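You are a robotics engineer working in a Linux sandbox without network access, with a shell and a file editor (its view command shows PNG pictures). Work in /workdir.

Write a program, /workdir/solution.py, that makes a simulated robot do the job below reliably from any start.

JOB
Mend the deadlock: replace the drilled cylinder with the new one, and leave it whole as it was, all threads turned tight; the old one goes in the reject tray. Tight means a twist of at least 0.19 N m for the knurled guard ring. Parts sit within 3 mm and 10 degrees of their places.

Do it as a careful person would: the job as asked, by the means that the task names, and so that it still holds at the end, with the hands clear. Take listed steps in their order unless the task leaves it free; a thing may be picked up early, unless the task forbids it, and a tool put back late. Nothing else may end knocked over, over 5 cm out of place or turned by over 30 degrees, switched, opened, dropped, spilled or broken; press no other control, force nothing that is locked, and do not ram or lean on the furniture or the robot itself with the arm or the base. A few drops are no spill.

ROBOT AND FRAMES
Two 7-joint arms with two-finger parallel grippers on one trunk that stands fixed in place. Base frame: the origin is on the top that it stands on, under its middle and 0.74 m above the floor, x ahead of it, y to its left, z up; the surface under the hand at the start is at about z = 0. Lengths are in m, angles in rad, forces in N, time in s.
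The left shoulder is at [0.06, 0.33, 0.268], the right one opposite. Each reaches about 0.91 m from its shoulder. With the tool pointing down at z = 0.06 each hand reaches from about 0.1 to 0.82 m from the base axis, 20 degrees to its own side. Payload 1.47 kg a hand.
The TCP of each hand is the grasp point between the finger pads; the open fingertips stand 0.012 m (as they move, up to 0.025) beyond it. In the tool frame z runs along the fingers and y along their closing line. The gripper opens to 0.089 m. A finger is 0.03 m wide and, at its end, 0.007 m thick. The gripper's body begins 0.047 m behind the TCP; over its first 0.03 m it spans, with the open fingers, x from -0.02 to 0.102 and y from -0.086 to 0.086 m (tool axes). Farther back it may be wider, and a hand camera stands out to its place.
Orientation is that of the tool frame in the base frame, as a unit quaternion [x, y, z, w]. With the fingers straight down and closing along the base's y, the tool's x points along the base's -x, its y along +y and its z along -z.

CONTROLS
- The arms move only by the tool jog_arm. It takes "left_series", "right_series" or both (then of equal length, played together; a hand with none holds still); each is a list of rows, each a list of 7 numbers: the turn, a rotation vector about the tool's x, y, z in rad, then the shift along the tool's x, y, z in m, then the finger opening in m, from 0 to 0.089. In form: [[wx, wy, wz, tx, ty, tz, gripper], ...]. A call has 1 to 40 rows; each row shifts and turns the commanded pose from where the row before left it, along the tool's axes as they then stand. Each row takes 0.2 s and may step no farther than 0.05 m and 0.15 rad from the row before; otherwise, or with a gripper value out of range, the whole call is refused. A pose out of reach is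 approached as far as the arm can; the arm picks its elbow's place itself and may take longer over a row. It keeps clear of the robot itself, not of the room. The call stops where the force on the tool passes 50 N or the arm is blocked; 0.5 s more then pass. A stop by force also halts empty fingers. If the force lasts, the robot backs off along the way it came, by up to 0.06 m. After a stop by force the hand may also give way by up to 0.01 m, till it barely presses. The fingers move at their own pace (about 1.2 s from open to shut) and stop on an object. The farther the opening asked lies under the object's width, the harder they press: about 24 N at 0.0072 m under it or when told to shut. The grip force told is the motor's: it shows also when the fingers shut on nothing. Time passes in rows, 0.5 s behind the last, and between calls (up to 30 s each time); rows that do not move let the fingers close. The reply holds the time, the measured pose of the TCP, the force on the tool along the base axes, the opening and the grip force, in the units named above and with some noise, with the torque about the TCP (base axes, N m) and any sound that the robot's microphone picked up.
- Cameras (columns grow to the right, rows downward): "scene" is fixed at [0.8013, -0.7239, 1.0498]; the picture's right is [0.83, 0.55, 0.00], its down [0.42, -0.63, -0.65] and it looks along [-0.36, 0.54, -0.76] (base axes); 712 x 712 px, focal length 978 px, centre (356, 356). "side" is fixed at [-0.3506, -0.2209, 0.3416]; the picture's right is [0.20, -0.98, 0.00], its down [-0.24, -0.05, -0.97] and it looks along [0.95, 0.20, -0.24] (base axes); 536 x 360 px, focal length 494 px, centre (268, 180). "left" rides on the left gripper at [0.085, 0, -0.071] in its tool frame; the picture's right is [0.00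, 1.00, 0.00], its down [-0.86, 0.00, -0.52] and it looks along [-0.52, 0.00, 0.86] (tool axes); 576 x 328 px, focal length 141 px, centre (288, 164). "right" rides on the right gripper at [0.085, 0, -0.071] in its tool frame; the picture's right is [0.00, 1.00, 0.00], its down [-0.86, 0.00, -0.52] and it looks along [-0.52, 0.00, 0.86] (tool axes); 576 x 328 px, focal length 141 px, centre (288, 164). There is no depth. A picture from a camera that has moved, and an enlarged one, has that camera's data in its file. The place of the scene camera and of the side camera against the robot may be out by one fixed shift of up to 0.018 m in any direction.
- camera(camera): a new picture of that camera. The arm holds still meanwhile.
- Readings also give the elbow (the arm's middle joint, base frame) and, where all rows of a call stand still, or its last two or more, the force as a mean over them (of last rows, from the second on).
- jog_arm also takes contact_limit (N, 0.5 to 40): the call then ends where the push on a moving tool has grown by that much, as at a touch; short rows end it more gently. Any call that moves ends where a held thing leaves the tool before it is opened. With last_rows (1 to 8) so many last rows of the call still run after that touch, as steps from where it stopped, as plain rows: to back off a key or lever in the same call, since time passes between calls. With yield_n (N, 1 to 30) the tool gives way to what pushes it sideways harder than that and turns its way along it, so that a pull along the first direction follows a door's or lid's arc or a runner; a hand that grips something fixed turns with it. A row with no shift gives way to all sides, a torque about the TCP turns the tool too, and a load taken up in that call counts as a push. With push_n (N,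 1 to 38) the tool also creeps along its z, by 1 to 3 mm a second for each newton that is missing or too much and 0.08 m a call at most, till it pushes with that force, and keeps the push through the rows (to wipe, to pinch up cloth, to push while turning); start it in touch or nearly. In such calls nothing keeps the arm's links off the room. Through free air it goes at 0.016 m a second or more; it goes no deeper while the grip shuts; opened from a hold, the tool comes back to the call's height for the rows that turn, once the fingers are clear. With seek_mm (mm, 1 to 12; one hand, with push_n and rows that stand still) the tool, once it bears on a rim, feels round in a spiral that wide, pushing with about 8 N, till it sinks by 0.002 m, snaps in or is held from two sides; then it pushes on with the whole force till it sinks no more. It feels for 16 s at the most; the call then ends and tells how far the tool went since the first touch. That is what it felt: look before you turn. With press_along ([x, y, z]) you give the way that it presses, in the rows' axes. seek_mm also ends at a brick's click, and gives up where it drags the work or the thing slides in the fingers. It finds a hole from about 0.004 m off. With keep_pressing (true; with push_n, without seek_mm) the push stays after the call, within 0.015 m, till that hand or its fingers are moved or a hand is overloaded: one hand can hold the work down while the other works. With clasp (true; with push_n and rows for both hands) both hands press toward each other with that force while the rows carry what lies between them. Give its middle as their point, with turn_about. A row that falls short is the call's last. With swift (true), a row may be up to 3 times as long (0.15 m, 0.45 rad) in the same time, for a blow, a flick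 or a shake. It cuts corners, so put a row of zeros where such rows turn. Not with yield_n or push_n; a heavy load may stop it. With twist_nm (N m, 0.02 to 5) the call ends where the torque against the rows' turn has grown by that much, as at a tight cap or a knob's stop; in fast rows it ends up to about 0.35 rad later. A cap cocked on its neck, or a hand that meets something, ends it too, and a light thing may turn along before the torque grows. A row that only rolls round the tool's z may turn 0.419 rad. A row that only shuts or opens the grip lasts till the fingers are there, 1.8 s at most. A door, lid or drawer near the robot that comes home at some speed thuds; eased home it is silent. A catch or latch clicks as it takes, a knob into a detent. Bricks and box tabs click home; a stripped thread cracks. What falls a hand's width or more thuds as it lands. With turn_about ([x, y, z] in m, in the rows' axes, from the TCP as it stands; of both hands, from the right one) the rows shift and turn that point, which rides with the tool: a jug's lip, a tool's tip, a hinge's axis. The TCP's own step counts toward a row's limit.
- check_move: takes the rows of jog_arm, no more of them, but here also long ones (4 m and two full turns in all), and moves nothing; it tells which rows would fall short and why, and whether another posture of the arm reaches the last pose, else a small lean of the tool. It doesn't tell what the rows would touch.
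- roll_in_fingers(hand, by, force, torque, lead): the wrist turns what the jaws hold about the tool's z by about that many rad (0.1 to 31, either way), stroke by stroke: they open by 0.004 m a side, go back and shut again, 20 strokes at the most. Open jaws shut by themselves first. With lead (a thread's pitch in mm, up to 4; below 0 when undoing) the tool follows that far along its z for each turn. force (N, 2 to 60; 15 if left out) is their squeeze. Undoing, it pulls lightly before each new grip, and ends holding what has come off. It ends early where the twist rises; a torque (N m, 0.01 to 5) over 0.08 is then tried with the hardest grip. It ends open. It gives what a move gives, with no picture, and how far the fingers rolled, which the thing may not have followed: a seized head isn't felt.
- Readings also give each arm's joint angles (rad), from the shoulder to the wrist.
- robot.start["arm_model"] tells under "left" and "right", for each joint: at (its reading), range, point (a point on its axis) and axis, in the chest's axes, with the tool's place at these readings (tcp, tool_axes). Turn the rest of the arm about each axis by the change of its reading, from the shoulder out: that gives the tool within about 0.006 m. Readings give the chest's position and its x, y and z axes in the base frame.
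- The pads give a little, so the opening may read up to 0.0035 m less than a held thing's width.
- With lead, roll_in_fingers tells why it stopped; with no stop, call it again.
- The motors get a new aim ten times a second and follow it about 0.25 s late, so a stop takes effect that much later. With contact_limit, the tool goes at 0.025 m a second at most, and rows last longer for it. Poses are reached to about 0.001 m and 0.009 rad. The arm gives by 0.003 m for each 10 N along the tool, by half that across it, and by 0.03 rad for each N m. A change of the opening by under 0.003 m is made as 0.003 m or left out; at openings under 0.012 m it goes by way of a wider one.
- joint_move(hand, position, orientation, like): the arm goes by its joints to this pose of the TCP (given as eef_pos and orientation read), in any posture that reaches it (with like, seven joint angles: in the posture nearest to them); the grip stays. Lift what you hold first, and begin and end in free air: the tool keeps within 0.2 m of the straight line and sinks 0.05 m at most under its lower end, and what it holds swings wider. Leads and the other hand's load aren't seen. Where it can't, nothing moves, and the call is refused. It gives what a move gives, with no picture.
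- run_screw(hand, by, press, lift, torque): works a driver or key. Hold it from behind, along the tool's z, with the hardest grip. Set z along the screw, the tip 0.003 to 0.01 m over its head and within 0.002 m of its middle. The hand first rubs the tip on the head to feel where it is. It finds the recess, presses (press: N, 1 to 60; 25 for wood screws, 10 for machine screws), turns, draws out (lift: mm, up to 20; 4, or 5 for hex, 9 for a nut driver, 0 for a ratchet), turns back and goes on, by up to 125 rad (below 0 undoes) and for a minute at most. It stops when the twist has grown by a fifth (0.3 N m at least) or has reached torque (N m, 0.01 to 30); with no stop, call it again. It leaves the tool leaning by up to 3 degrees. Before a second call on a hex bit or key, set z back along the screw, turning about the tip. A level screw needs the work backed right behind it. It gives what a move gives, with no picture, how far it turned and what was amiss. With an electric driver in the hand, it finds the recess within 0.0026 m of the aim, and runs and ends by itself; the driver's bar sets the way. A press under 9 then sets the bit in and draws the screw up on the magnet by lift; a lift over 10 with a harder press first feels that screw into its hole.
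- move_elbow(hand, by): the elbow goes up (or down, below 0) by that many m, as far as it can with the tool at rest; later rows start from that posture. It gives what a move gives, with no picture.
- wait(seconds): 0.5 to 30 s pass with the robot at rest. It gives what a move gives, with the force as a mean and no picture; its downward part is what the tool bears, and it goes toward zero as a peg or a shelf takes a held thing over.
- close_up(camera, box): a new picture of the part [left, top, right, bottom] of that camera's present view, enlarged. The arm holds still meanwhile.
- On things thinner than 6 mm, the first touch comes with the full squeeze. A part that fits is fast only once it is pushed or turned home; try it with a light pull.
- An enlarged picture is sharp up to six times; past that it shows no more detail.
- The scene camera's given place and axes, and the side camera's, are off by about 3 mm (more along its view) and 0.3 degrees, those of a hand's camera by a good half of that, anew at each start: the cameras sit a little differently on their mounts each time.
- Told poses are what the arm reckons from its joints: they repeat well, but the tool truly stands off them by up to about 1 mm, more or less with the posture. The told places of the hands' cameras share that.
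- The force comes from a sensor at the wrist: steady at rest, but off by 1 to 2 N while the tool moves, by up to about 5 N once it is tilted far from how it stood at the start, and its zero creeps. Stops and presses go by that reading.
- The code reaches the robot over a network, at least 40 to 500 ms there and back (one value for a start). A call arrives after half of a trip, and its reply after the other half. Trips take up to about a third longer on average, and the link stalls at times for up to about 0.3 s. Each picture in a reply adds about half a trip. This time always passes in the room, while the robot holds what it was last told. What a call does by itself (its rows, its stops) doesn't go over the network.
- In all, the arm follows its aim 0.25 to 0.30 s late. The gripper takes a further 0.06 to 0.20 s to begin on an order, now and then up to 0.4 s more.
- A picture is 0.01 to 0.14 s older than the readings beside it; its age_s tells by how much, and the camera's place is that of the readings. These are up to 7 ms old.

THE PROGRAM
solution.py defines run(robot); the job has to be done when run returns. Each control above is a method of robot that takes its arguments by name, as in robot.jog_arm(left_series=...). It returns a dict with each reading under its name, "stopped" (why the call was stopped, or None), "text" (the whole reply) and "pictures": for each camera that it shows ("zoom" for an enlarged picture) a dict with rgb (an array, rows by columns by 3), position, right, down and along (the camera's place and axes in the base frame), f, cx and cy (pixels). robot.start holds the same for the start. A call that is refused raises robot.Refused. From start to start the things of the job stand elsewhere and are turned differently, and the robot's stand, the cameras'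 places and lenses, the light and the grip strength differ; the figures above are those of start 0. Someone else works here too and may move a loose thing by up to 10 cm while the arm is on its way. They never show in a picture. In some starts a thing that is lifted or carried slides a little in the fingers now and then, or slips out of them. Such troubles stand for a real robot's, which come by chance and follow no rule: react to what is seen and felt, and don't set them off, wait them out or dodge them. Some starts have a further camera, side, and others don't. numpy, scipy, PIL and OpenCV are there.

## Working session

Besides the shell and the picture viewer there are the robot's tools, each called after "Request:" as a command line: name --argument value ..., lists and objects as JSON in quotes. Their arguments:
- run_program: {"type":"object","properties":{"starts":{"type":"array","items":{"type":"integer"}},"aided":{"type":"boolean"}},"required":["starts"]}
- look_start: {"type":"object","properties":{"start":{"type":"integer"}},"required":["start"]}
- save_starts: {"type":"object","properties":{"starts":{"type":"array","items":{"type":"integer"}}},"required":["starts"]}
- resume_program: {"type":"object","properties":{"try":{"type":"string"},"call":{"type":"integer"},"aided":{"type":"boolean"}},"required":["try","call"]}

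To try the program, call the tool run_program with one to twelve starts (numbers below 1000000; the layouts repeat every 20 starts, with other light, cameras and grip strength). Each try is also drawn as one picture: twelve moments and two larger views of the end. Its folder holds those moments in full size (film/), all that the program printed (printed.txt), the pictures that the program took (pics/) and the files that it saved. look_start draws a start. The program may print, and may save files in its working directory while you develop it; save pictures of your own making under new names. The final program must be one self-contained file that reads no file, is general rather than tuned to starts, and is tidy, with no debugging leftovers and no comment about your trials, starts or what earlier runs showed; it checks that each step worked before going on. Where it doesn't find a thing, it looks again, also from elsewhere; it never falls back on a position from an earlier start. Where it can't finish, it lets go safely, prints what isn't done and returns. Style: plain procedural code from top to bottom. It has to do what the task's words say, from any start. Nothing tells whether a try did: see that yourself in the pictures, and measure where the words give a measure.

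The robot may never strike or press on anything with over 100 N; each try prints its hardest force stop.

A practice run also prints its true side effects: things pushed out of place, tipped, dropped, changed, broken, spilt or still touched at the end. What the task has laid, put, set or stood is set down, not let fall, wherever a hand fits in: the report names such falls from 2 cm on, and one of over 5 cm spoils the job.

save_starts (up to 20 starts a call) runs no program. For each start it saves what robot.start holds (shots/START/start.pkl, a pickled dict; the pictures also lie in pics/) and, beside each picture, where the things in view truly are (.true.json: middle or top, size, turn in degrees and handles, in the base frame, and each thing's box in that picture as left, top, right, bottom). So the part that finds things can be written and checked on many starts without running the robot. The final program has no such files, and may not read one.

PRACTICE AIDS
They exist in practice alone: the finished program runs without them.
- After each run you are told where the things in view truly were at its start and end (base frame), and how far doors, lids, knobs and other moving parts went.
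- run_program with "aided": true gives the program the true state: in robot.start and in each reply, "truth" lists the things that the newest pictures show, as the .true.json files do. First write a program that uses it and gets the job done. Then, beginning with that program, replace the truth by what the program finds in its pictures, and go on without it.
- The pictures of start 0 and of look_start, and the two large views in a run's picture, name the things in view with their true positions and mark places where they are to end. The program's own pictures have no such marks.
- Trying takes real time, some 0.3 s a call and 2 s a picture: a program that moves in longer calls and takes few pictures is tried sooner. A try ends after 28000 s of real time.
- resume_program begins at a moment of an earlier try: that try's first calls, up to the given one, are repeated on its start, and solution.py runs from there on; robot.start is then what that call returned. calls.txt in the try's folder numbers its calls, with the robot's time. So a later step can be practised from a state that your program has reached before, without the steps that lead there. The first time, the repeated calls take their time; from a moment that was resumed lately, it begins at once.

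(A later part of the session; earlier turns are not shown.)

Request:
run_program --starts '[40,41,42,43,44,45,46,50,51,52,53,54]'

```text
start 40: the program ran to its end; ended at 319 s after 155 calls; force stops 0; side effects: none; picture: runs/017_start40/film.png
truly, at the start (base frame, m): new cylinder middle [0.477, -0.18, 0.02], turned -101.0 degrees; knurled guard ring middle [0.45, -0.05, 0.059], turned 0.0 degrees; drilled cylinder middle [0.45, -0.052, 0.05], turned 0.0 degrees; door scrap top [0.25, -0.055, 0.004], turned 0.0 degrees; reject tray middle [0.25, -0.055, 0.015], turned 0.0 degrees; leaflet middle [0.536, 0.221, 0.133], turned -20.0 degrees
truly, at the end (base frame, m): new cylinder middle [0.45, -0.051, 0.05], turned 0.0 degrees; knurled guard ring middle [0.45, -0.05, 0.059], turned 14.0 degrees; drilled cylinder middle [0.257, -0.057, 0.024], turned 18.0 degrees; door scrap top [0.25, -0.055, 0.004], turned 0.0 degrees; leaflet middle [0.536, 0.221, 0.133], turned -20.0 degrees; reject tray middle [0.25, -0.055, 0.015], turned 0.0 degrees
the guard ring is home and bore 0.36 N m
the deadlock is mended

start 41: the program ran to its end; ended at 328 s after 175 calls; force stops 0; side effects: none; picture: runs/017_start41/film.png
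truly, at the start (base frame, m): new cylinder middle [0.362, -0.376, 0.02], turned 28.0 degrees; knurled guard ring middle [0.283, -0.212, 0.059], turned -45.0 degrees; drilled cylinder middle [0.282, -0.213, 0.05], turned -45.0 degrees; door scrap top [0.138, -0.074, 0.004], turned -45.0 degrees; leaflet middle [0.544, -0.127, 0.133], turned -57.0 degrees; reject tray middle [0.138, -0.074, 0.015], turned -45.0 degrees
truly, at the end (base frame, m): new cylinder middle [0.282, -0.213, 0.05], turned -46.0 degrees; knurled guard ring middle [0.283, -0.212, 0.059], turned -37.0 degrees; drilled cylinder middle [0.141, -0.087, 0.024], turned -2.0 degrees; door scrap top [0.138, -0.074, 0.004], turned -45.0 degrees; reject tray middle [0.138, -0.074, 0.015], turned -45.0 degrees; leaflet middle [0.544, -0.127, 0.133], turned -57.0 degrees
the fingers did not find the guard ring; trying again
the guard ring is home and bore 0.45 N m
the deadlock is mended

start 42: the program ran to its end; ended at 418 s after 217 calls; force stops 0; side effects: none; picture: runs/017_start42/film.png
truly, at the start (base frame, m): new cylinder middle [0.36, -0.333, 0.02], turned -19.0 degrees; knurled guard ring middle [0.283, -0.212, 0.059], turned -45.0 degrees; drilled cylinder middle [0.282, -0.213, 0.05], turned -45.0 degrees; door scrap top [0.138, -0.074, 0.004], turned -45.0 degrees; leaflet middle [0.453, -0.082, 0.133], turned -48.0 degrees; reject tray middle [0.138, -0.074, 0.015], turned -45.0 degrees
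truly, at the end (base frame, m): new cylinder middle [0.281, -0.213, 0.05], turned -44.0 degrees; knurled guard ring middle [0.283, -0.212, 0.059], turned -44.0 degrees; drilled cylinder middle [0.142, -0.086, 0.024], turned -1.0 degrees; door scrap top [0.138, -0.074, 0.004], turned -45.0 degrees; leaflet middle [0.453, -0.082, 0.133], turned -48.0 degrees; reject tray middle [0.138, -0.074, 0.015], turned -45.0 degrees
the fingers met something on their way to the collar; trying again
the guard ring did not go on
the guard ring did not go on
the guard ring is home and bore 0.81 N m
the deadlock is mended

start 43: the program ran to its end; ended at 307 s after 160 calls; force stops 0; side effects: none; picture: runs/017_start43/film.png
truly, at the start (base frame, m): new cylinder middle [0.433, -0.316, 0.02], turned -38.0 degrees; knurled guard ring middle [0.283, -0.212, 0.059], turned -45.0 degrees; drilled cylinder middle [0.282, -0.213, 0.05], turned -45.0 degrees; door scrap top [0.138, -0.074, 0.004], turned -45.0 degrees; leaflet middle [0.491, -0.012, 0.133], turned -35.0 degrees
truly, at the end (base frame, m): new cylinder middle [0.282, -0.213, 0.05], turned -45.0 degrees; knurled guard ring middle [0.283, -0.212, 0.059], turned -41.0 degrees; drilled cylinder middle [0.138, -0.085, 0.024], turned 0.0 degrees; door scrap top [0.138, -0.074, 0.004], turned -45.0 degrees; leaflet middle [0.491, -0.012, 0.133], turned -35.0 degrees; reject tray middle [0.138, -0.074, 0.015], turned -45.0 degrees
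the guard ring is home and bore 0.49 N m
the deadlock is mended

start 44: the program ran to its end; ended at 287 s after 156 calls; force stops 0; side effects: none; picture: runs/017_start44/film.png
truly, at the start (base frame, m): new cylinder middle [0.258, -0.422, 0.02], turned -148.0 degrees; knurled guard ring middle [0.354, -0.283, 0.059], turned -45.0 degrees; drilled cylinder middle [0.352, -0.284, 0.05], turned -45.0 degrees; door scrap top [0.209, -0.145, 0.004], turned -45.0 degrees; leaflet middle [0.626, -0.194, 0.133], turned -47.0 degrees; reject tray middle [0.209, -0.145, 0.015], turned -45.0 degrees
truly, at the end (base frame, m): new cylinder middle [0.353, -0.283, 0.05], turned -46.0 degrees; knurled guard ring middle [0.354, -0.283, 0.059], turned -55.0 degrees; drilled cylinder middle [0.215, -0.149, 0.024], turned -5.0 degrees; door scrap top [0.209, -0.145, 0.004], turned -45.0 degrees; reject tray middle [0.209, -0.145, 0.015], turned -45.0 degrees; leaflet middle [0.626, -0.194, 0.133], turned -47.0 degrees
the guard ring is home and bore 0.36 N m
the deadlock is mended

start 45: the program ran to its end; ended at 336 s after 179 calls; force stops 0; side effects: none; picture: runs/017_start45/film.png
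truly, at the start (base frame, m): new cylinder middle [0.37, -0.402, 0.02], turned 172.0 degrees; knurled guard ring middle [0.283, -0.283, 0.059], turned -45.0 degrees; drilled cylinder middle [0.282, -0.284, 0.05], turned -45.0 degrees; door scrap top [0.138, -0.145, 0.004], turned -45.0 degrees; leaflet middle [0.378, -0.073, 0.133], turned -36.0 degrees
truly, at the end (base frame, m): new cylinder middle [0.282, -0.284, 0.05], turned -45.0 degrees; knurled guard ring middle [0.283, -0.283, 0.059], turned -143.0 degrees; drilled cylinder middle [0.139, -0.135, 0.024], turned 12.0 degrees; door scrap top [0.138, -0.145, 0.004], turned -45.0 degrees; leaflet middle [0.378, -0.073, 0.133], turned -36.0 degrees; reject tray middle [0.138, -0.145, 0.015], turned -45.0 degrees
the guard ring is home and bore 0.58 N m
the deadlock is mended

start 46: the program ran to its end; ended at 303 s after 160 calls; force stops 0; side effects: none; picture: runs/017_start46/film.png
truly, at the start (base frame, m): new cylinder middle [0.51, -0.386, 0.02], turned -8.0 degrees; knurled guard ring middle [0.354, -0.283, 0.059], turned -45.0 degrees; drilled cylinder middle [0.352, -0.284, 0.05], turned -45.0 degrees; door scrap top [0.209, -0.145, 0.004], turned -45.0 degrees; leaflet middle [0.504, -0.025, 0.133], turned -46.0 degrees; reject tray middle [0.209, -0.145, 0.015], turned -45.0 degrees
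truly, at the end (base frame, m): new cylinder middle [0.352, -0.284, 0.05], turned -46.0 degrees; knurled guard ring middle [0.354, -0.283, 0.059], turned -159.0 degrees; drilled cylinder middle [0.211, -0.147, 0.024], turned -4.0 degrees; door scrap top [0.209, -0.145, 0.004], turned -45.0 degrees; leaflet middle [0.504, -0.025, 0.133], turned -46.0 degrees; reject tray middle [0.209, -0.145, 0.015], turned -45.0 degrees
the guard ring is home and bore 0.35 N m
the deadlock is mended

start 50: the program ran to its end; ended at 313 s after 163 calls; force stops 0; side effects: none; picture: runs/017_start50/film.png
truly, at the start (base frame, m): new cylinder middle [0.17, 0.066, 0.02], turned 87.0 degrees; knurled guard ring middle [0.25, 0.2, 0.059], turned -90.0 degrees; drilled cylinder middle [0.249, 0.2, 0.05], turned -90.0 degrees; door scrap top [0.245, 0.4, 0.004], turned -90.0 degrees; leaflet middle [0.539, 0.217, 0.133], turned -82.0 degrees; reject tray middle [0.245, 0.4, 0.015], turned -90.0 degrees
truly, at the end (base frame, m): new cylinder middle [0.249, 0.199, 0.05], turned -93.0 degrees; hardened steel collar middle [0.25, 0.199, 0.061], turned -89.0 degrees; knurled guard ring middle [0.25, 0.2, 0.059], turned 171.0 degrees; drilled cylinder middle [0.255, 0.395, 0.024], turned -43.0 degrees; door scrap top [0.246, 0.4, 0.004], turned -90.0 degrees; reject tray middle [0.246, 0.4, 0.015], turned -90.0 degrees; leaflet middle [0.539, 0.217, 0.133], turned -82.0 degrees
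the guard ring is home and bore 0.35 N m
the deadlock is mended

start 51: the program ran to its end; ended at 313 s after 163 calls; force stops 0; side effects: none; picture: runs/017_start51/film.png
truly, at the start (base frame, m): new cylinder middle [0.162, -0.041, 0.02], turned 106.0 degrees; knurled guard ring middle [0.25, 0.15, 0.059], turned -90.0 degrees; drilled cylinder middle [0.249, 0.15, 0.05], turned -90.0 degrees; door scrap top [0.245, 0.35, 0.004], turned -90.0 degrees; leaflet middle [0.476, 0.24, 0.133], turned -92.0 degrees; reject tray middle [0.245, 0.35, 0.015], turned -90.0 degrees
truly, at the end (base frame, m): new cylinder middle [0.249, 0.15, 0.05], turned -92.0 degrees; hardened steel collar middle [0.25, 0.15, 0.061], turned -87.0 degrees; knurled guard ring middle [0.25, 0.15, 0.059], turned -82.0 degrees; drilled cylinder middle [0.255, 0.35, 0.024], turned -134.0 degrees; door scrap top [0.246, 0.35, 0.004], turned -90.0 degrees; leaflet middle [0.476, 0.24, 0.133], turned -92.0 degrees; reject tray middle [0.246, 0.35, 0.015], turned -90.0 degrees
the guard ring is home and bore 0.35 N m
the deadlock is mended

start 52: the program ran to its end; ended at 320 s after 165 calls; force stops 0; side effects: none; picture: runs/017_start52/film.png
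truly, at the start (base frame, m): new cylinder middle [0.12, 0.077, 0.02], turned 102.0 degrees; knurled guard ring middle [0.25, 0.25, 0.059], turned -90.0 degrees; drilled cylinder middle [0.249, 0.25, 0.05], turned -90.0 degrees; door scrap top [0.245, 0.45, 0.004], turned -90.0 degrees; leaflet middle [0.5, 0.298, 0.133], turned -70.0 degrees; reject tray middle [0.245, 0.45, 0.015], turned -90.0 degrees
truly, at the end (base frame, m): new cylinder middle [0.248, 0.249, 0.05], turned -90.0 degrees; knurled guard ring middle [0.25, 0.25, 0.059], turned -101.0 degrees; drilled cylinder middle [0.244, 0.445, 0.024], turned -35.0 degrees; door scrap top [0.246, 0.45, 0.004], turned -90.0 degrees; leaflet middle [0.5, 0.298, 0.133], turned -70.0 degrees; reject tray middle [0.246, 0.45, 0.015], turned -90.0 degrees
the arm fell short (out of reach); trying again
the guard ring is home and bore 0.34 N m
the deadlock is mended

start 53: the program ran to its end; ended at 348 s after 170 calls; force stops 0; side effects: none; picture: runs/017_start53/film.png
truly, at the start (base frame, m): new cylinder middle [0.181, -0.036, 0.02], turned -95.0 degrees; knurled guard ring middle [0.25, 0.15, 0.059], turned -90.0 degrees; drilled cylinder middle [0.248, 0.15, 0.05], turned -90.0 degrees; door scrap top [0.245, 0.35, 0.004], turned -90.0 degrees; leaflet middle [0.478, 0.072, 0.133], turned -76.0 degrees; reject tray middle [0.245, 0.35, 0.015], turned -90.0 degrees
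truly, at the end (base frame, m): new cylinder middle [0.248, 0.15, 0.05], turned -89.0 degrees; hardened steel collar middle [0.25, 0.151, 0.061], turned -87.0 degrees; knurled guard ring middle [0.25, 0.15, 0.059], turned 158.0 degrees; drilled cylinder middle [0.254, 0.349, 0.024], turned -116.0 degrees; door scrap top [0.245, 0.35, 0.004], turned -90.0 degrees; leaflet middle [0.478, 0.072, 0.133], turned -76.0 degrees; reject tray middle [0.245, 0.35, 0.015], turned -90.0 degrees
the guard ring is home and bore 0.34 N m
the deadlock is mended

start 54: the program ran to its end; ended at 351 s after 172 calls; force stops 0; side effects: none; picture: runs/017_start54/film.png
truly, at the start (base frame, m): new cylinder middle [0.225, -0.046, 0.02], turned -5.0 degrees; knurled guard ring middle [0.2, 0.15, 0.059], turned -90.0 degrees; drilled cylinder middle [0.198, 0.15, 0.05], turned -90.0 degrees; door scrap top [0.195, 0.35, 0.004], turned -90.0 degrees; door viewer box middle [0.655, -0.4, 0.04], turned -83.0 degrees; leaflet middle [0.506, 0.253, 0.133], turned -72.0 degrees; reject tray middle [0.195, 0.35, 0.015], turned -90.0 degrees
truly, at the end (base frame, m): new cylinder middle [0.198, 0.15, 0.05], turned -91.0 degrees; knurled guard ring middle [0.2, 0.15, 0.059], turned -92.0 degrees; drilled cylinder middle [0.211, 0.344, 0.024], turned 51.0 degrees; door scrap top [0.195, 0.35, 0.004], turned -90.0 degrees; door viewer box middle [0.655, -0.4, 0.04], turned -83.0 degrees; reject tray middle [0.195, 0.35, 0.015], turned -90.0 degrees; leaflet middle [0.506, 0.253, 0.133], turned -72.0 degrees
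the drilled cylinder slipped out of the fingers; trying again
the guard ring is home and bore 0.53 N m
the deadlock is mended
```

```bash
cd /workdir; ls; cmp solution.py /tmp/final_a.py && echo same; ls -d */ | head -50; find . -maxdepth 2 -name '017*' | head -20
```

```text
build.sh
dev
pics
runs
shots
solution.py
src
start0
same
dev/
pics/
runs/
shots/
src/
start0/
./runs/017_start53
./runs/017_start50
./runs/017_start43
./runs/017_start41
./runs/017_start51
./runs/017_start44
./runs/017_start45
./runs/017_start40
./runs/017_start42
./runs/017_start54
./runs/017_start52
./runs/017_start46
```

```bash
cd /workdir; ls runs/017_start42; for s in 40 41 42 43 44 45 46 50 51 52 53 54; do echo "=== $s"; cat runs/017_start$s/printed.txt | cut -c1-200; done
```

```text
calls.txt
film
film.png
pics
printed.txt
solution.py
=== 40
the guard ring is home and bore 0.36 N m
the deadlock is mended
=== 41
the fingers did not find the guard ring; trying again
the guard ring is home and bore 0.45 N m
the deadlock is mended
=== 42
the fingers met something on their way to the collar; trying again
the guard ring did not go on
the guard ring did not go on
the guard ring is home and bore 0.81 N m
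the deadlock is mended
=== 43
the guard ring is home and bore 0.49 N m
the deadlock is mended
=== 44
the guard ring is home and bore 0.36 N m
the deadlock is mended
=== 45
the guard ring is home and bore 0.58 N m
the deadlock is mended
=== 46
the guard ring is home and bore 0.35 N m
the deadlock is mended
=== 50
the guard ring is home and bore 0.35 N m
the deadlock is mended
=== 51
the guard ring is home and bore 0.35 N m
the deadlock is mended
=== 52
the arm fell short (out of reach); trying again
the guard ring is home and bore 0.34 N m
the deadlock is mended
=== 53
the guard ring is home and bore 0.34 N m
the deadlock is mended
=== 54
the drilled cylinder slipped out of the fingers; trying again
the guard ring is home and bore 0.53 N m
the deadlock is mended
```

```bash
cd /workdir; sed -n 1,420p solution.py
```

```text
"""Mend the deadlock: guard ring and collar off, drilled cylinder into the tray, new one in, all back and tight.

A pose is six numbers: a place and a direction. The direction is the axis of a round part, or the long
side of a flat thing. Things are found by matching their outlines to the edges in the hand camera's pictures.
"""
import contextlib
import itertools
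from types import SimpleNamespace

import cv2
import numpy as np
from scipy.ndimage import maximum_filter1d
from scipy.spatial.transform import Rotation

UP = np.array([0.0, 0.0, 1.0])
SHOULDERS = {'left': np.array([0.06, 0.33, 0.0]), 'right': np.array([0.06, -0.33, 0.0])}
UPPER_ARM, FOREARM, ELBOW_CRANK = 0.2977, 0.3512, 0.2225  # joint to joint, and the forearm's angle off that line
CASE_TOP, BOSS_TOP, BORE, TRAY_FLOOR = 0.044, 0.053, 0.0152, 0.004
HOVER = 0.115  # height of the empty hand between things
NEAREST = 0.215  # the upright hand comes no nearer to its shoulder's axis
TIGHT = 0.19  # N m
BLOCKED = 40  # the cost of a pose of the hand that runs into something
BEYOND = 1000  # the cost of one that the arm cannot take
WRIST_RANGE = 2.4  # either way from the camera standing on the far side of the hand
LEAN_RANGE = (-0.6, 0.95)  # camera low, camera high

# Round parts. face, back: rims (radius, height over the middle) seen at each end. seat: height of the middle
# in the lock. depth: from the grasp point to the middle. tips: how far the shut fingers reach past that point.
# gap: the opening of the fingers on their way round it.
RING = SimpleNamespace(name='guard ring', radius=0.028, half=0.0147, seat=0.059, depth=0.0105, tips=0.0216, gap=0.070,
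                       face=[(0.013, 0.0147), (0.025, 0.0135)], back=[(0.023, 0.0147), (0.028, 0.0147)])
COLLAR = SimpleNamespace(name='collar', radius=0.020, half=0.0075, seat=0.0605, depth=0.0185, tips=0.0236, gap=0.054,
                         face=[(0.016, 0.0075), (0.0189, 0.0075)], back=[(0.016, 0.0075), (0.0189, 0.0075)])
OLD = SimpleNamespace(name='drilled cylinder', radius=0.0145, half=0.020, seat=0.0504, depth=0.030, tips=0.0247,
                      gap=0.048, face=[(0.0137, 0.020)], back=[(0.0137, 0.020)])
NEW = SimpleNamespace(**{**vars(OLD), 'name': 'new cylinder'})
PARTS = (RING, COLLAR, OLD, NEW)

S = SimpleNamespace()  # the robot, its last reply and what is known of the bench


class Setback(Exception):
    """A step went wrong in a way that another look and another try may mend."""


class Unfinished(Exception):
    """The job cannot be carried on."""


# ---------------------------------------------------------------- geometry

def unit(angle):
    return np.stack([np.cos(angle), np.sin(angle), 0 * angle], -1)


def bearing(vector):
    return np.arctan2(vector[..., 1], vector[..., 0])


def wrap(angle):
    return (angle + np.pi) % (2 * np.pi) - np.pi


def normal(vector):
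    return vector / np.linalg.norm(vector, axis=-1, keepdims=True)


def apart(a, b):
    return np.linalg.norm(a[..., :2] - b[..., :2], axis=-1)


def at(point, height):
    return np.array([point[0], point[1], height])


def local(pose, points):
    """Points in the frame of a flat thing: along its long side, across it and up."""
    return (points[..., :3] - pose[:3]) @ np.stack([pose[3:], np.cross(UP, pose[3:]), UP], 1)


def disc(middle, radius, step):
    ticks = np.arange(-int(radius / step), int(radius / step) + 1) * step
    shifts = np.stack(np.meshgrid(ticks, ticks, [0.0]), -1).reshape(-1, 3)
    return middle[:3] + shifts[np.linalg.norm(shifts, axis=1) <= radius]


def poses_of(places, directions):
    places, directions = np.reshape(places, (-1, 3)), np.reshape(directions, (-1, 3))
    return np.hstack([np.repeat(places, len(directions), 0), np.tile(directions, (len(places), 1))])


def rectangle(u0, u1, v0, v1, z):
    return [(u0, v0, z), (u1, v0, z), (u1, v1, z), (u0, v1, z), (u0, v0, z)]


def circle(u, v, z, radius):
    return np.array([u, v, z]) + radius * unit(np.linspace(0, 2 * np.pi, 17))


def drawing(name, spacing, *lines):
    """A flat thing, as points with the pieces of line that they stand for."""
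    points, pieces = [], []
    for line in lines:
        for a, b in zip(np.array(line)[:-1], np.array(line)[1:]):
            count = int(np.ceil(np.linalg.norm(b - a) / spacing))
            points += [a + (b - a) * (k + 0.5) / count for k in range(count)]
            pieces += [(b - a) / count] * count
    return SimpleNamespace(name=name, points=np.array(points), pieces=np.array(pieces))


# The case is drawn about its boss, whose notch points to its right; the keyed face is drawn the same way round.
CASE = drawing('lock', 0.015, rectangle(-0.075, 0.095, -0.065, 0.065, CASE_TOP),
               rectangle(0.039, 0.087, -0.056, -0.030, CASE_TOP),
               circle(0, 0, 0.0725, 0.0255), circle(0, 0, 0.0737, 0.013))
TRAY = drawing('reject tray', 0.012, rectangle(-0.065, 0.065, -0.055, 0.055, 0.03),
               rectangle(-0.062, 0.062, -0.052, 0.052, 0.03))
LEAFLET = drawing('leaflet', 0.02, [(-0.21, 0.149, 0.265), (-0.21, 0, 0), (0.21, 0, 0), (0.21, 0.149, 0.265)])
KEYWAY = np.array([(0.0002, -0.0012, 0), (-0.0005, -0.0042, 0), (0.0007, -0.0068, 0), (0.0001, -0.0098, 0)])
KEY_FACE = drawing('keyway', 0.001, KEYWAY - [0.0005, 0, 0], KEYWAY + [0.0005, 0, 0], circle(0, -0.004, 0, 0.0066))


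# ---------------------------------------------------------------- matching outlines to pictures

def project(view, points):
    d = points - view.position
    scale = view.f / np.maximum(d @ view.along, 1e-3)
    return np.stack([view.cx + scale * (d @ view.right), view.cy + scale * (d @ view.down)], -1) - 0.5


def sample(image, pixels):
    """The image at these pixels, and zero outside it."""
    flat = np.clip(pixels, -9, 9999).reshape(-1, 2).astype(np.float32)
    rows = np.resize(flat, (len(flat) // 1000 + 1, 1000, 2))
    found = cv2.remap(image, rows, None, cv2.INTER_LINEAR).reshape((-1,) + image.shape[2:])
    return found[:len(flat)].reshape(pixels.shape[:-1] + image.shape[2:])


def camera_of(picture):
    keys = ('position', 'right', 'down', 'along', 'f', 'cx', 'cy')
    return SimpleNamespace(**{key: np.array(picture[key], float) for key in keys})


def make_view(picture):
    """A picture with its camera, its colours as logarithms, and its thinned edges as doubled-angle vectors."""
    view = camera_of(picture)
    view.colour = cv2.GaussianBlur(np.log(np.asarray(picture['rgb'], np.float32) + 20), (0, 0), 1.1)
    gx, gy = cv2.Sobel(view.colour, -1, 1, 0), cv2.Sobel(view.colour, -1, 0, 1)
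    doubled = np.dstack([(gx * gx - gy * gy).sum(2), 2 * (gx * gy).sum(2)])
    power = np.linalg.norm(doubled, axis=2)
    across = unit(bearing(doubled) / 2)[..., :2]
    grid = np.indices(power.shape)[::-1].transpose(1, 2, 0)
    crest = (power >= sample(power, grid + across)) & (power > sample(power, grid - across))
    view.edges = (doubled * (crest / (power + 0.03 + 8 * np.median(power)))[..., None]).astype(np.float32)
    view.widened = {}
    return view


def widened_edges(view, pixels):
    level = round(2 * np.log2(max(pixels, 1.0)))
    if level not in view.widened:
        sigma = 2 ** (level / 2)
        wide = cv2.GaussianBlur(view.edges, (0, 0), sigma) * (2.5 * sigma)
        view.widened[level] = wide / np.maximum(np.linalg.norm(wide, axis=2, keepdims=True), 1)
    return view.widened[level]


def outline(thing, poses, eye):
    """Points on the edges of a thing in each pose as seen from the eye, and the piece of edge at each.

    A rim seen edge-on counts for little, since any straight edge would match it.
    """
    middle, axis = poses[:, None, :3], normal(poses[:, None, 3:])
    if thing not in PARTS:
        axes = np.concatenate([axis, np.cross(UP, axis), UP + 0 * axis], 1)
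        return middle + thing.points @ axes, thing.pieces @ axes
    rise = ((eye - middle) * axis).sum(-1, keepdims=True)
    front = eye - middle - rise * axis
    openness = np.minimum(0.1 + 1.5 * np.abs(rise) / np.linalg.norm(eye - middle, axis=-1, keepdims=True), 1)
    graze = np.arccos(np.minimum(thing.radius / np.linalg.norm(front, axis=-1, keepdims=True), 1))
    front, axis = normal(front), axis * np.sign(rise)
    side = np.cross(axis, front)
    whole = np.linspace(0, 2 * np.pi, 28, endpoint=False)[None, :, None]
    arcs = [(np.where(rise > 0, face[0], back[0]), np.where(rise > 0, face[1], back[1]), whole)
            for face, back in zip(thing.face, thing.back)]
    in_boss = (apart(middle, S.lock)[..., None] < 0.008) & (thing.radius < BORE)
    foot = np.maximum(0.0008 - thing.half, in_boss * BOSS_TOP - middle[..., 2:])
    arcs.append((thing.radius, foot, graze * np.linspace(-0.9, 0.9, 10)[:, None]))
    points, pieces = [], []
    for radius, height, angle in arcs:
        points.append(middle + height * axis + radius * (np.cos(angle) * front + np.sin(angle) * side))
        length = radius * (angle[:, 1:2] - angle[:, :1]) * (openness if angle is whole else 1)
        pieces.append(length * (np.cos(angle) * side - np.sin(angle) * front))
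    heights = foot + (thing.half - foot) * np.linspace(0.1, 0.8, 6)[:, None]
    for sign in (-1, 1):
        points.append(middle + heights * axis + thing.radius * (np.cos(graze) * front + sign * np.sin(graze) * side))
        pieces.append(0.14 * (thing.half - foot) * axis + 0 * heights)
    return np.concatenate(points, 1), np.concatenate(pieces, 1)


def match(thing, poses, views, slack):
    """For each pose, the share of the outline that has an edge of the same direction within the slack."""
    total = 0
    for view in views:
        points, pieces = outline(thing, poses, view.position)
        pixels = project(view, points)
        dx, dy = np.moveaxis(project(view, points + 0.01 * pieces) - pixels, -1, 0)
        length = np.hypot(dx, dy) + 1e-9
        distance = np.linalg.norm(poses[:, :3].mean(0) - view.position)
        edge = sample(widened_edges(view, slack * view.f / distance), pixels)
        agreement = (edge[..., 0] * (dy * dy - dx * dx) - edge[..., 1] * 2 * dx * dy) / length ** 2
        weight = np.linalg.norm(pieces, axis=-1)
        total = total + (np.maximum(agreement, 0) * weight).sum(1) / weight.sum(1)
    return total / len(views)


def refine(thing, pose, views, freedom, step, slack):
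    """Climbs from a pose to the best match nearby; freedom(pose) lists the ways in which it may change."""
    while step > slack / 3:
        for _ in range(6):
            ways = np.array(freedom(pose))
            trials = pose + step * np.array(list(itertools.product((0, -1, 1), repeat=len(ways)))) @ ways
            scores = match(thing, trials, views, max(step, slack))
            best = np.argmax(scores)
            pose = np.r_[trials[best, :3], normal(trials[best, 3:])]
            if best == 0:
                break
        step /= 1.6
    return pose, scores[best]


def fit(thing, poses, views, freedom, step, slack, tries=4, credit=lambda thing, pose: 1):
    """The best pose and its score, refined from the most promising of the given poses, which lie a step apart."""
    if not len(poses):
        return None, 0.0
    scores = np.concatenate([match(thing, poses[k:k + 2000], views, step) for k in range(0, len(poses), 2000)])
    results = []
    while len(results) < tries and scores.max() >= 0:
        best = poses[np.argmax(scores)]
        pose, score = refine(thing, best, views, freedom, max(0.7 * step, slack), slack)
        results.append((pose, score * credit(thing, pose)))
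        scores[(np.linalg.norm(poses[:, :3] - best[:3], axis=1) < 2.1 * step) & (poses[:, 3:] @ best[3:] > 0.8)] = -1
    return max(results, key=lambda result: result[1])


def shift(direction):
    return np.r_[direction, 0, 0, 0]


def sliding(pose):
    return [shift([1, 0, 0]), shift([0, 1, 0])]


def turning(size):
    """Freedom of a flat thing of about this size."""
    return lambda pose: sliding(pose) + [np.r_[0, 0, 0, np.cross(UP, pose[3:]) / size]]


def standing(view):
    """Freedom of an upright part whose height is in doubt, as seen in one view."""
    return lambda pose: sliding(pose) + [shift(2 * normal(pose[:3] - view.position))]


def tumbling(pose):
    first = normal(np.cross(pose[3:], np.eye(3)[np.argmin(np.abs(pose[3:]))]))
    return sliding(pose) + [shift(UP), np.r_[0, 0, 0, 60 * first], np.r_[0, 0, 0, 60 * np.cross(pose[3:], first)]]


def yellowness(views, points):
    """How yellow these points look, on average over the views that show them."""
    red, green, blue = np.moveaxis(np.array([sample(view.colour, project(view, points)) for view in views]), -1, 0)
    shown = blue > 2.9
    return (np.minimum(red - blue, 2.5 * (green - blue)) * shown).sum(0) / np.maximum(shown.sum(0), 1)


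def red_patches(views):
    """Places where the views agree on a crimson patch of the case's size, the likeliest first."""
    step = 0.005
    grid = np.stack(np.meshgrid(np.arange(-0.1, 0.85, step), np.arange(-0.8, 0.8, step), [CASE_TOP]), -1)[:, :, 0]
    votes = 0
    for view in views:
        red, green, blue = np.moveaxis(view.colour, 2, 0)
        purple = red + blue - 2 * green
        crimson = np.clip((purple - np.median(purple) - 0.28) / 0.2, 0, 1) * (red - green > 0.25) * (red > blue)
        flat = sample(crimson.astype(np.float32), project(view, grid))
        near, around = (cv2.GaussianBlur(flat, (0, 0), size / step) for size in (0.06, 0.14))
        votes = votes + np.maximum(near - around, 0)
    places = []
    while votes.max() > 0.08:
        places.append(at(grid[np.unravel_index(np.argmax(votes), votes.shape)], 0))
        votes[apart(grid, places[-1]) < 0.15] = 0
    return places


# ---------------------------------------------------------------- what stands on the bench

def block(pose, along=(0, 0), across=(0, 0), radius=0.0, top=1.0, rake=0.0):
    """An upright obstacle with a rounded rectangle for its foot; with a rake it leans back."""
    frame = np.r_[at(pose, 0), pose[3:] if along[0] < along[1] else unit(0.0)]
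    return SimpleNamespace(frame=frame, sides=np.array([along, across]).T, radius=radius, top=top, rake=rake)


def beside(obstacle, points):
    """How far points are from an obstacle's sides; below zero inside them."""
    flat = local(obstacle.frame, points)[..., :2] - obstacle.rake * points[..., 2:3] * [0, 1]
    out = np.maximum(obstacle.sides[0] - flat, flat - obstacle.sides[1])
    return np.linalg.norm(np.maximum(out, 0), axis=-1) + np.minimum(out.max(-1), 0) - obstacle.radius


def room(obstacle, points):
    side, over = beside(obstacle, points), points[..., 2] - obstacle.top
    return np.hypot(np.maximum(side, 0), np.maximum(over, 0)) + np.minimum(np.maximum(side, over), 0)


def extent(part, upward):
    """How far a part reaches under its middle when its axis has this upward share."""
    return part.half * np.abs(upward) + part.radius * np.sqrt(np.maximum(1 - upward ** 2, 0))


def case_block():
    return block(S.lock, (-0.075, 0.095), (-0.065, 0.065), top=CASE_TOP)


def tray_block():
    return block(S.tray, (-0.065, 0.065), (-0.055, 0.055), top=0.03)


def leaflet_block():
    return block(S.leaflet, (-0.21, 0.21), (0, 0.2), top=0.27, rake=0.56)


def tall_obstacles():
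    """The leaflet, the post between the arms and the feet of the arms."""
    feet = [block(foot, radius=0.075, top=0.17) for foot in SHOULDERS.values()]
    return [leaflet_block(), block(np.zeros(3), radius=0.08)] + feet


def low_obstacles(handled):
    """The lock, the walls of the tray and the parts other than the one being handled."""
    found = [case_block(), block(S.lock, radius=0.0225, top=BOSS_TOP),
             block(S.lock, (-0.092, 0), (-0.015, 0.015), top=0.035), block(S.lock, (-0.07, 0.07), (0, 0.09), top=0.01)]
    for edge in (-1, 1):
        found.append(block(S.tray, (-0.064, 0.064), (0.054 * edge,) * 2, radius=0.002, top=0.03))
        found.append(block(S.tray, (0.0635 * edge - 0.001, 0.0635 * edge + 0.001), (-0.055, 0.055), top=0.03))
    for part in PARTS:
        if part.name != handled.name and part.name in S.where:
            pose = S.where[part.name]
            found.append(block(pose, radius=part.radius, top=pose[2] + extent(part, pose[5])))
    return found + [block(place, radius=0.04, top=0.04) for place in S.taken]


def floor_under(points):
    return np.select([beside(case_block(), points) < 0, beside(tray_block(), points) < 0], [CASE_TOP, TRAY_FLOOR], 0.0)


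def plausibility(part, pose):
    """A part that would hang in the air, or sit in the case or the leaflet, is likelier a chance pattern of edges."""
    if apart(pose, S.lock) < 0.035:
        return 1 if pose[2] > part.seat - 0.005 else 0.3
    if beside(leaflet_block(), pose[:3]) < 0.007:
        return 0.3
    lowest = pose[2] - extent(part, pose[5])
    propped = any(apart(pose, other) < 0.04 for other in loose_others(part))
    return 1 if propped or min(abs(lowest), abs(lowest - floor_under(pose))) < 0.007 else 0.55


def on_lock(pose):
    return apart(pose, S.lock) < 0.004 and pose[5] > 0.98


def loose_others(part):
    return [pose for name, pose in S.where.items() if name != part.name and not on_lock(pose)]


# ---------------------------------------------------------------- moving the arm

def reading(name):
    return S.reply[S.hand + '_' + name]


def tool():
    return np.array(reading('eef_pos')), Rotation.from_quat(reading('orientation')).as_matrix()


def other_hand():
    return 'left' if S.hand == 'right' else 'right'


def heading(points):
    return bearing(points[..., :3] - SHOULDERS[S.hand])


def reach(points):
    return apart(points, SHOULDERS[S.hand])


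def facing(yaw, lean):
    """Tool axes with the camera's side toward the yaw and the closing line level, leaning about that line."""
    side, cos, sin = unit(yaw), np.cos(lean)[..., None], np.sin(lean)[..., None]
    return np.stack([cos * side + sin * UP, np.cross(side, UP), sin * side - cos * UP], -1)


def posture():
    """The tool's place, its yaw counted from the arm's heading (the wrist), and its lean."""
    point, axes = tool()
    joints = reading('joint angles')
    rolled = (joints[6] + joints[4] * np.cos(joints[5])) * np.sign(SHOULDERS[S.hand][1])
    wrist = rolled + wrap(bearing(axes[:, 1]) + np.pi / 2 - heading(point) - rolled)
    return point, wrist, np.arctan2(axes[2, 0], -axes[2, 2])


def arm_shape(points, yaws, leans):
    """For poses of the tool, elbow up: the span from shoulder to wrist, the wrist's bend and its last joint."""
    axes = facing(yaws, leans)
    along, forearm = axes[..., 2], unit(heading(points))
    for _ in range(5):
        offset = normal(forearm - (forearm * along).sum(-1, keepdims=True) * along)
        centre = points - 0.247 * along - 0.076 * offset - SHOULDERS[S.hand] - 0.268 * UP
        span = np.linalg.norm(centre, axis=-1, keepdims=True)
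        at_wrist = np.arccos(np.minimum((span ** 2 + FOREARM ** 2 - UPPER_ARM ** 2) / (2 * FOREARM * span), 1))
        pitch = np.arccos(centre[..., 2:] / span) + at_wrist + ELBOW_CRANK
```

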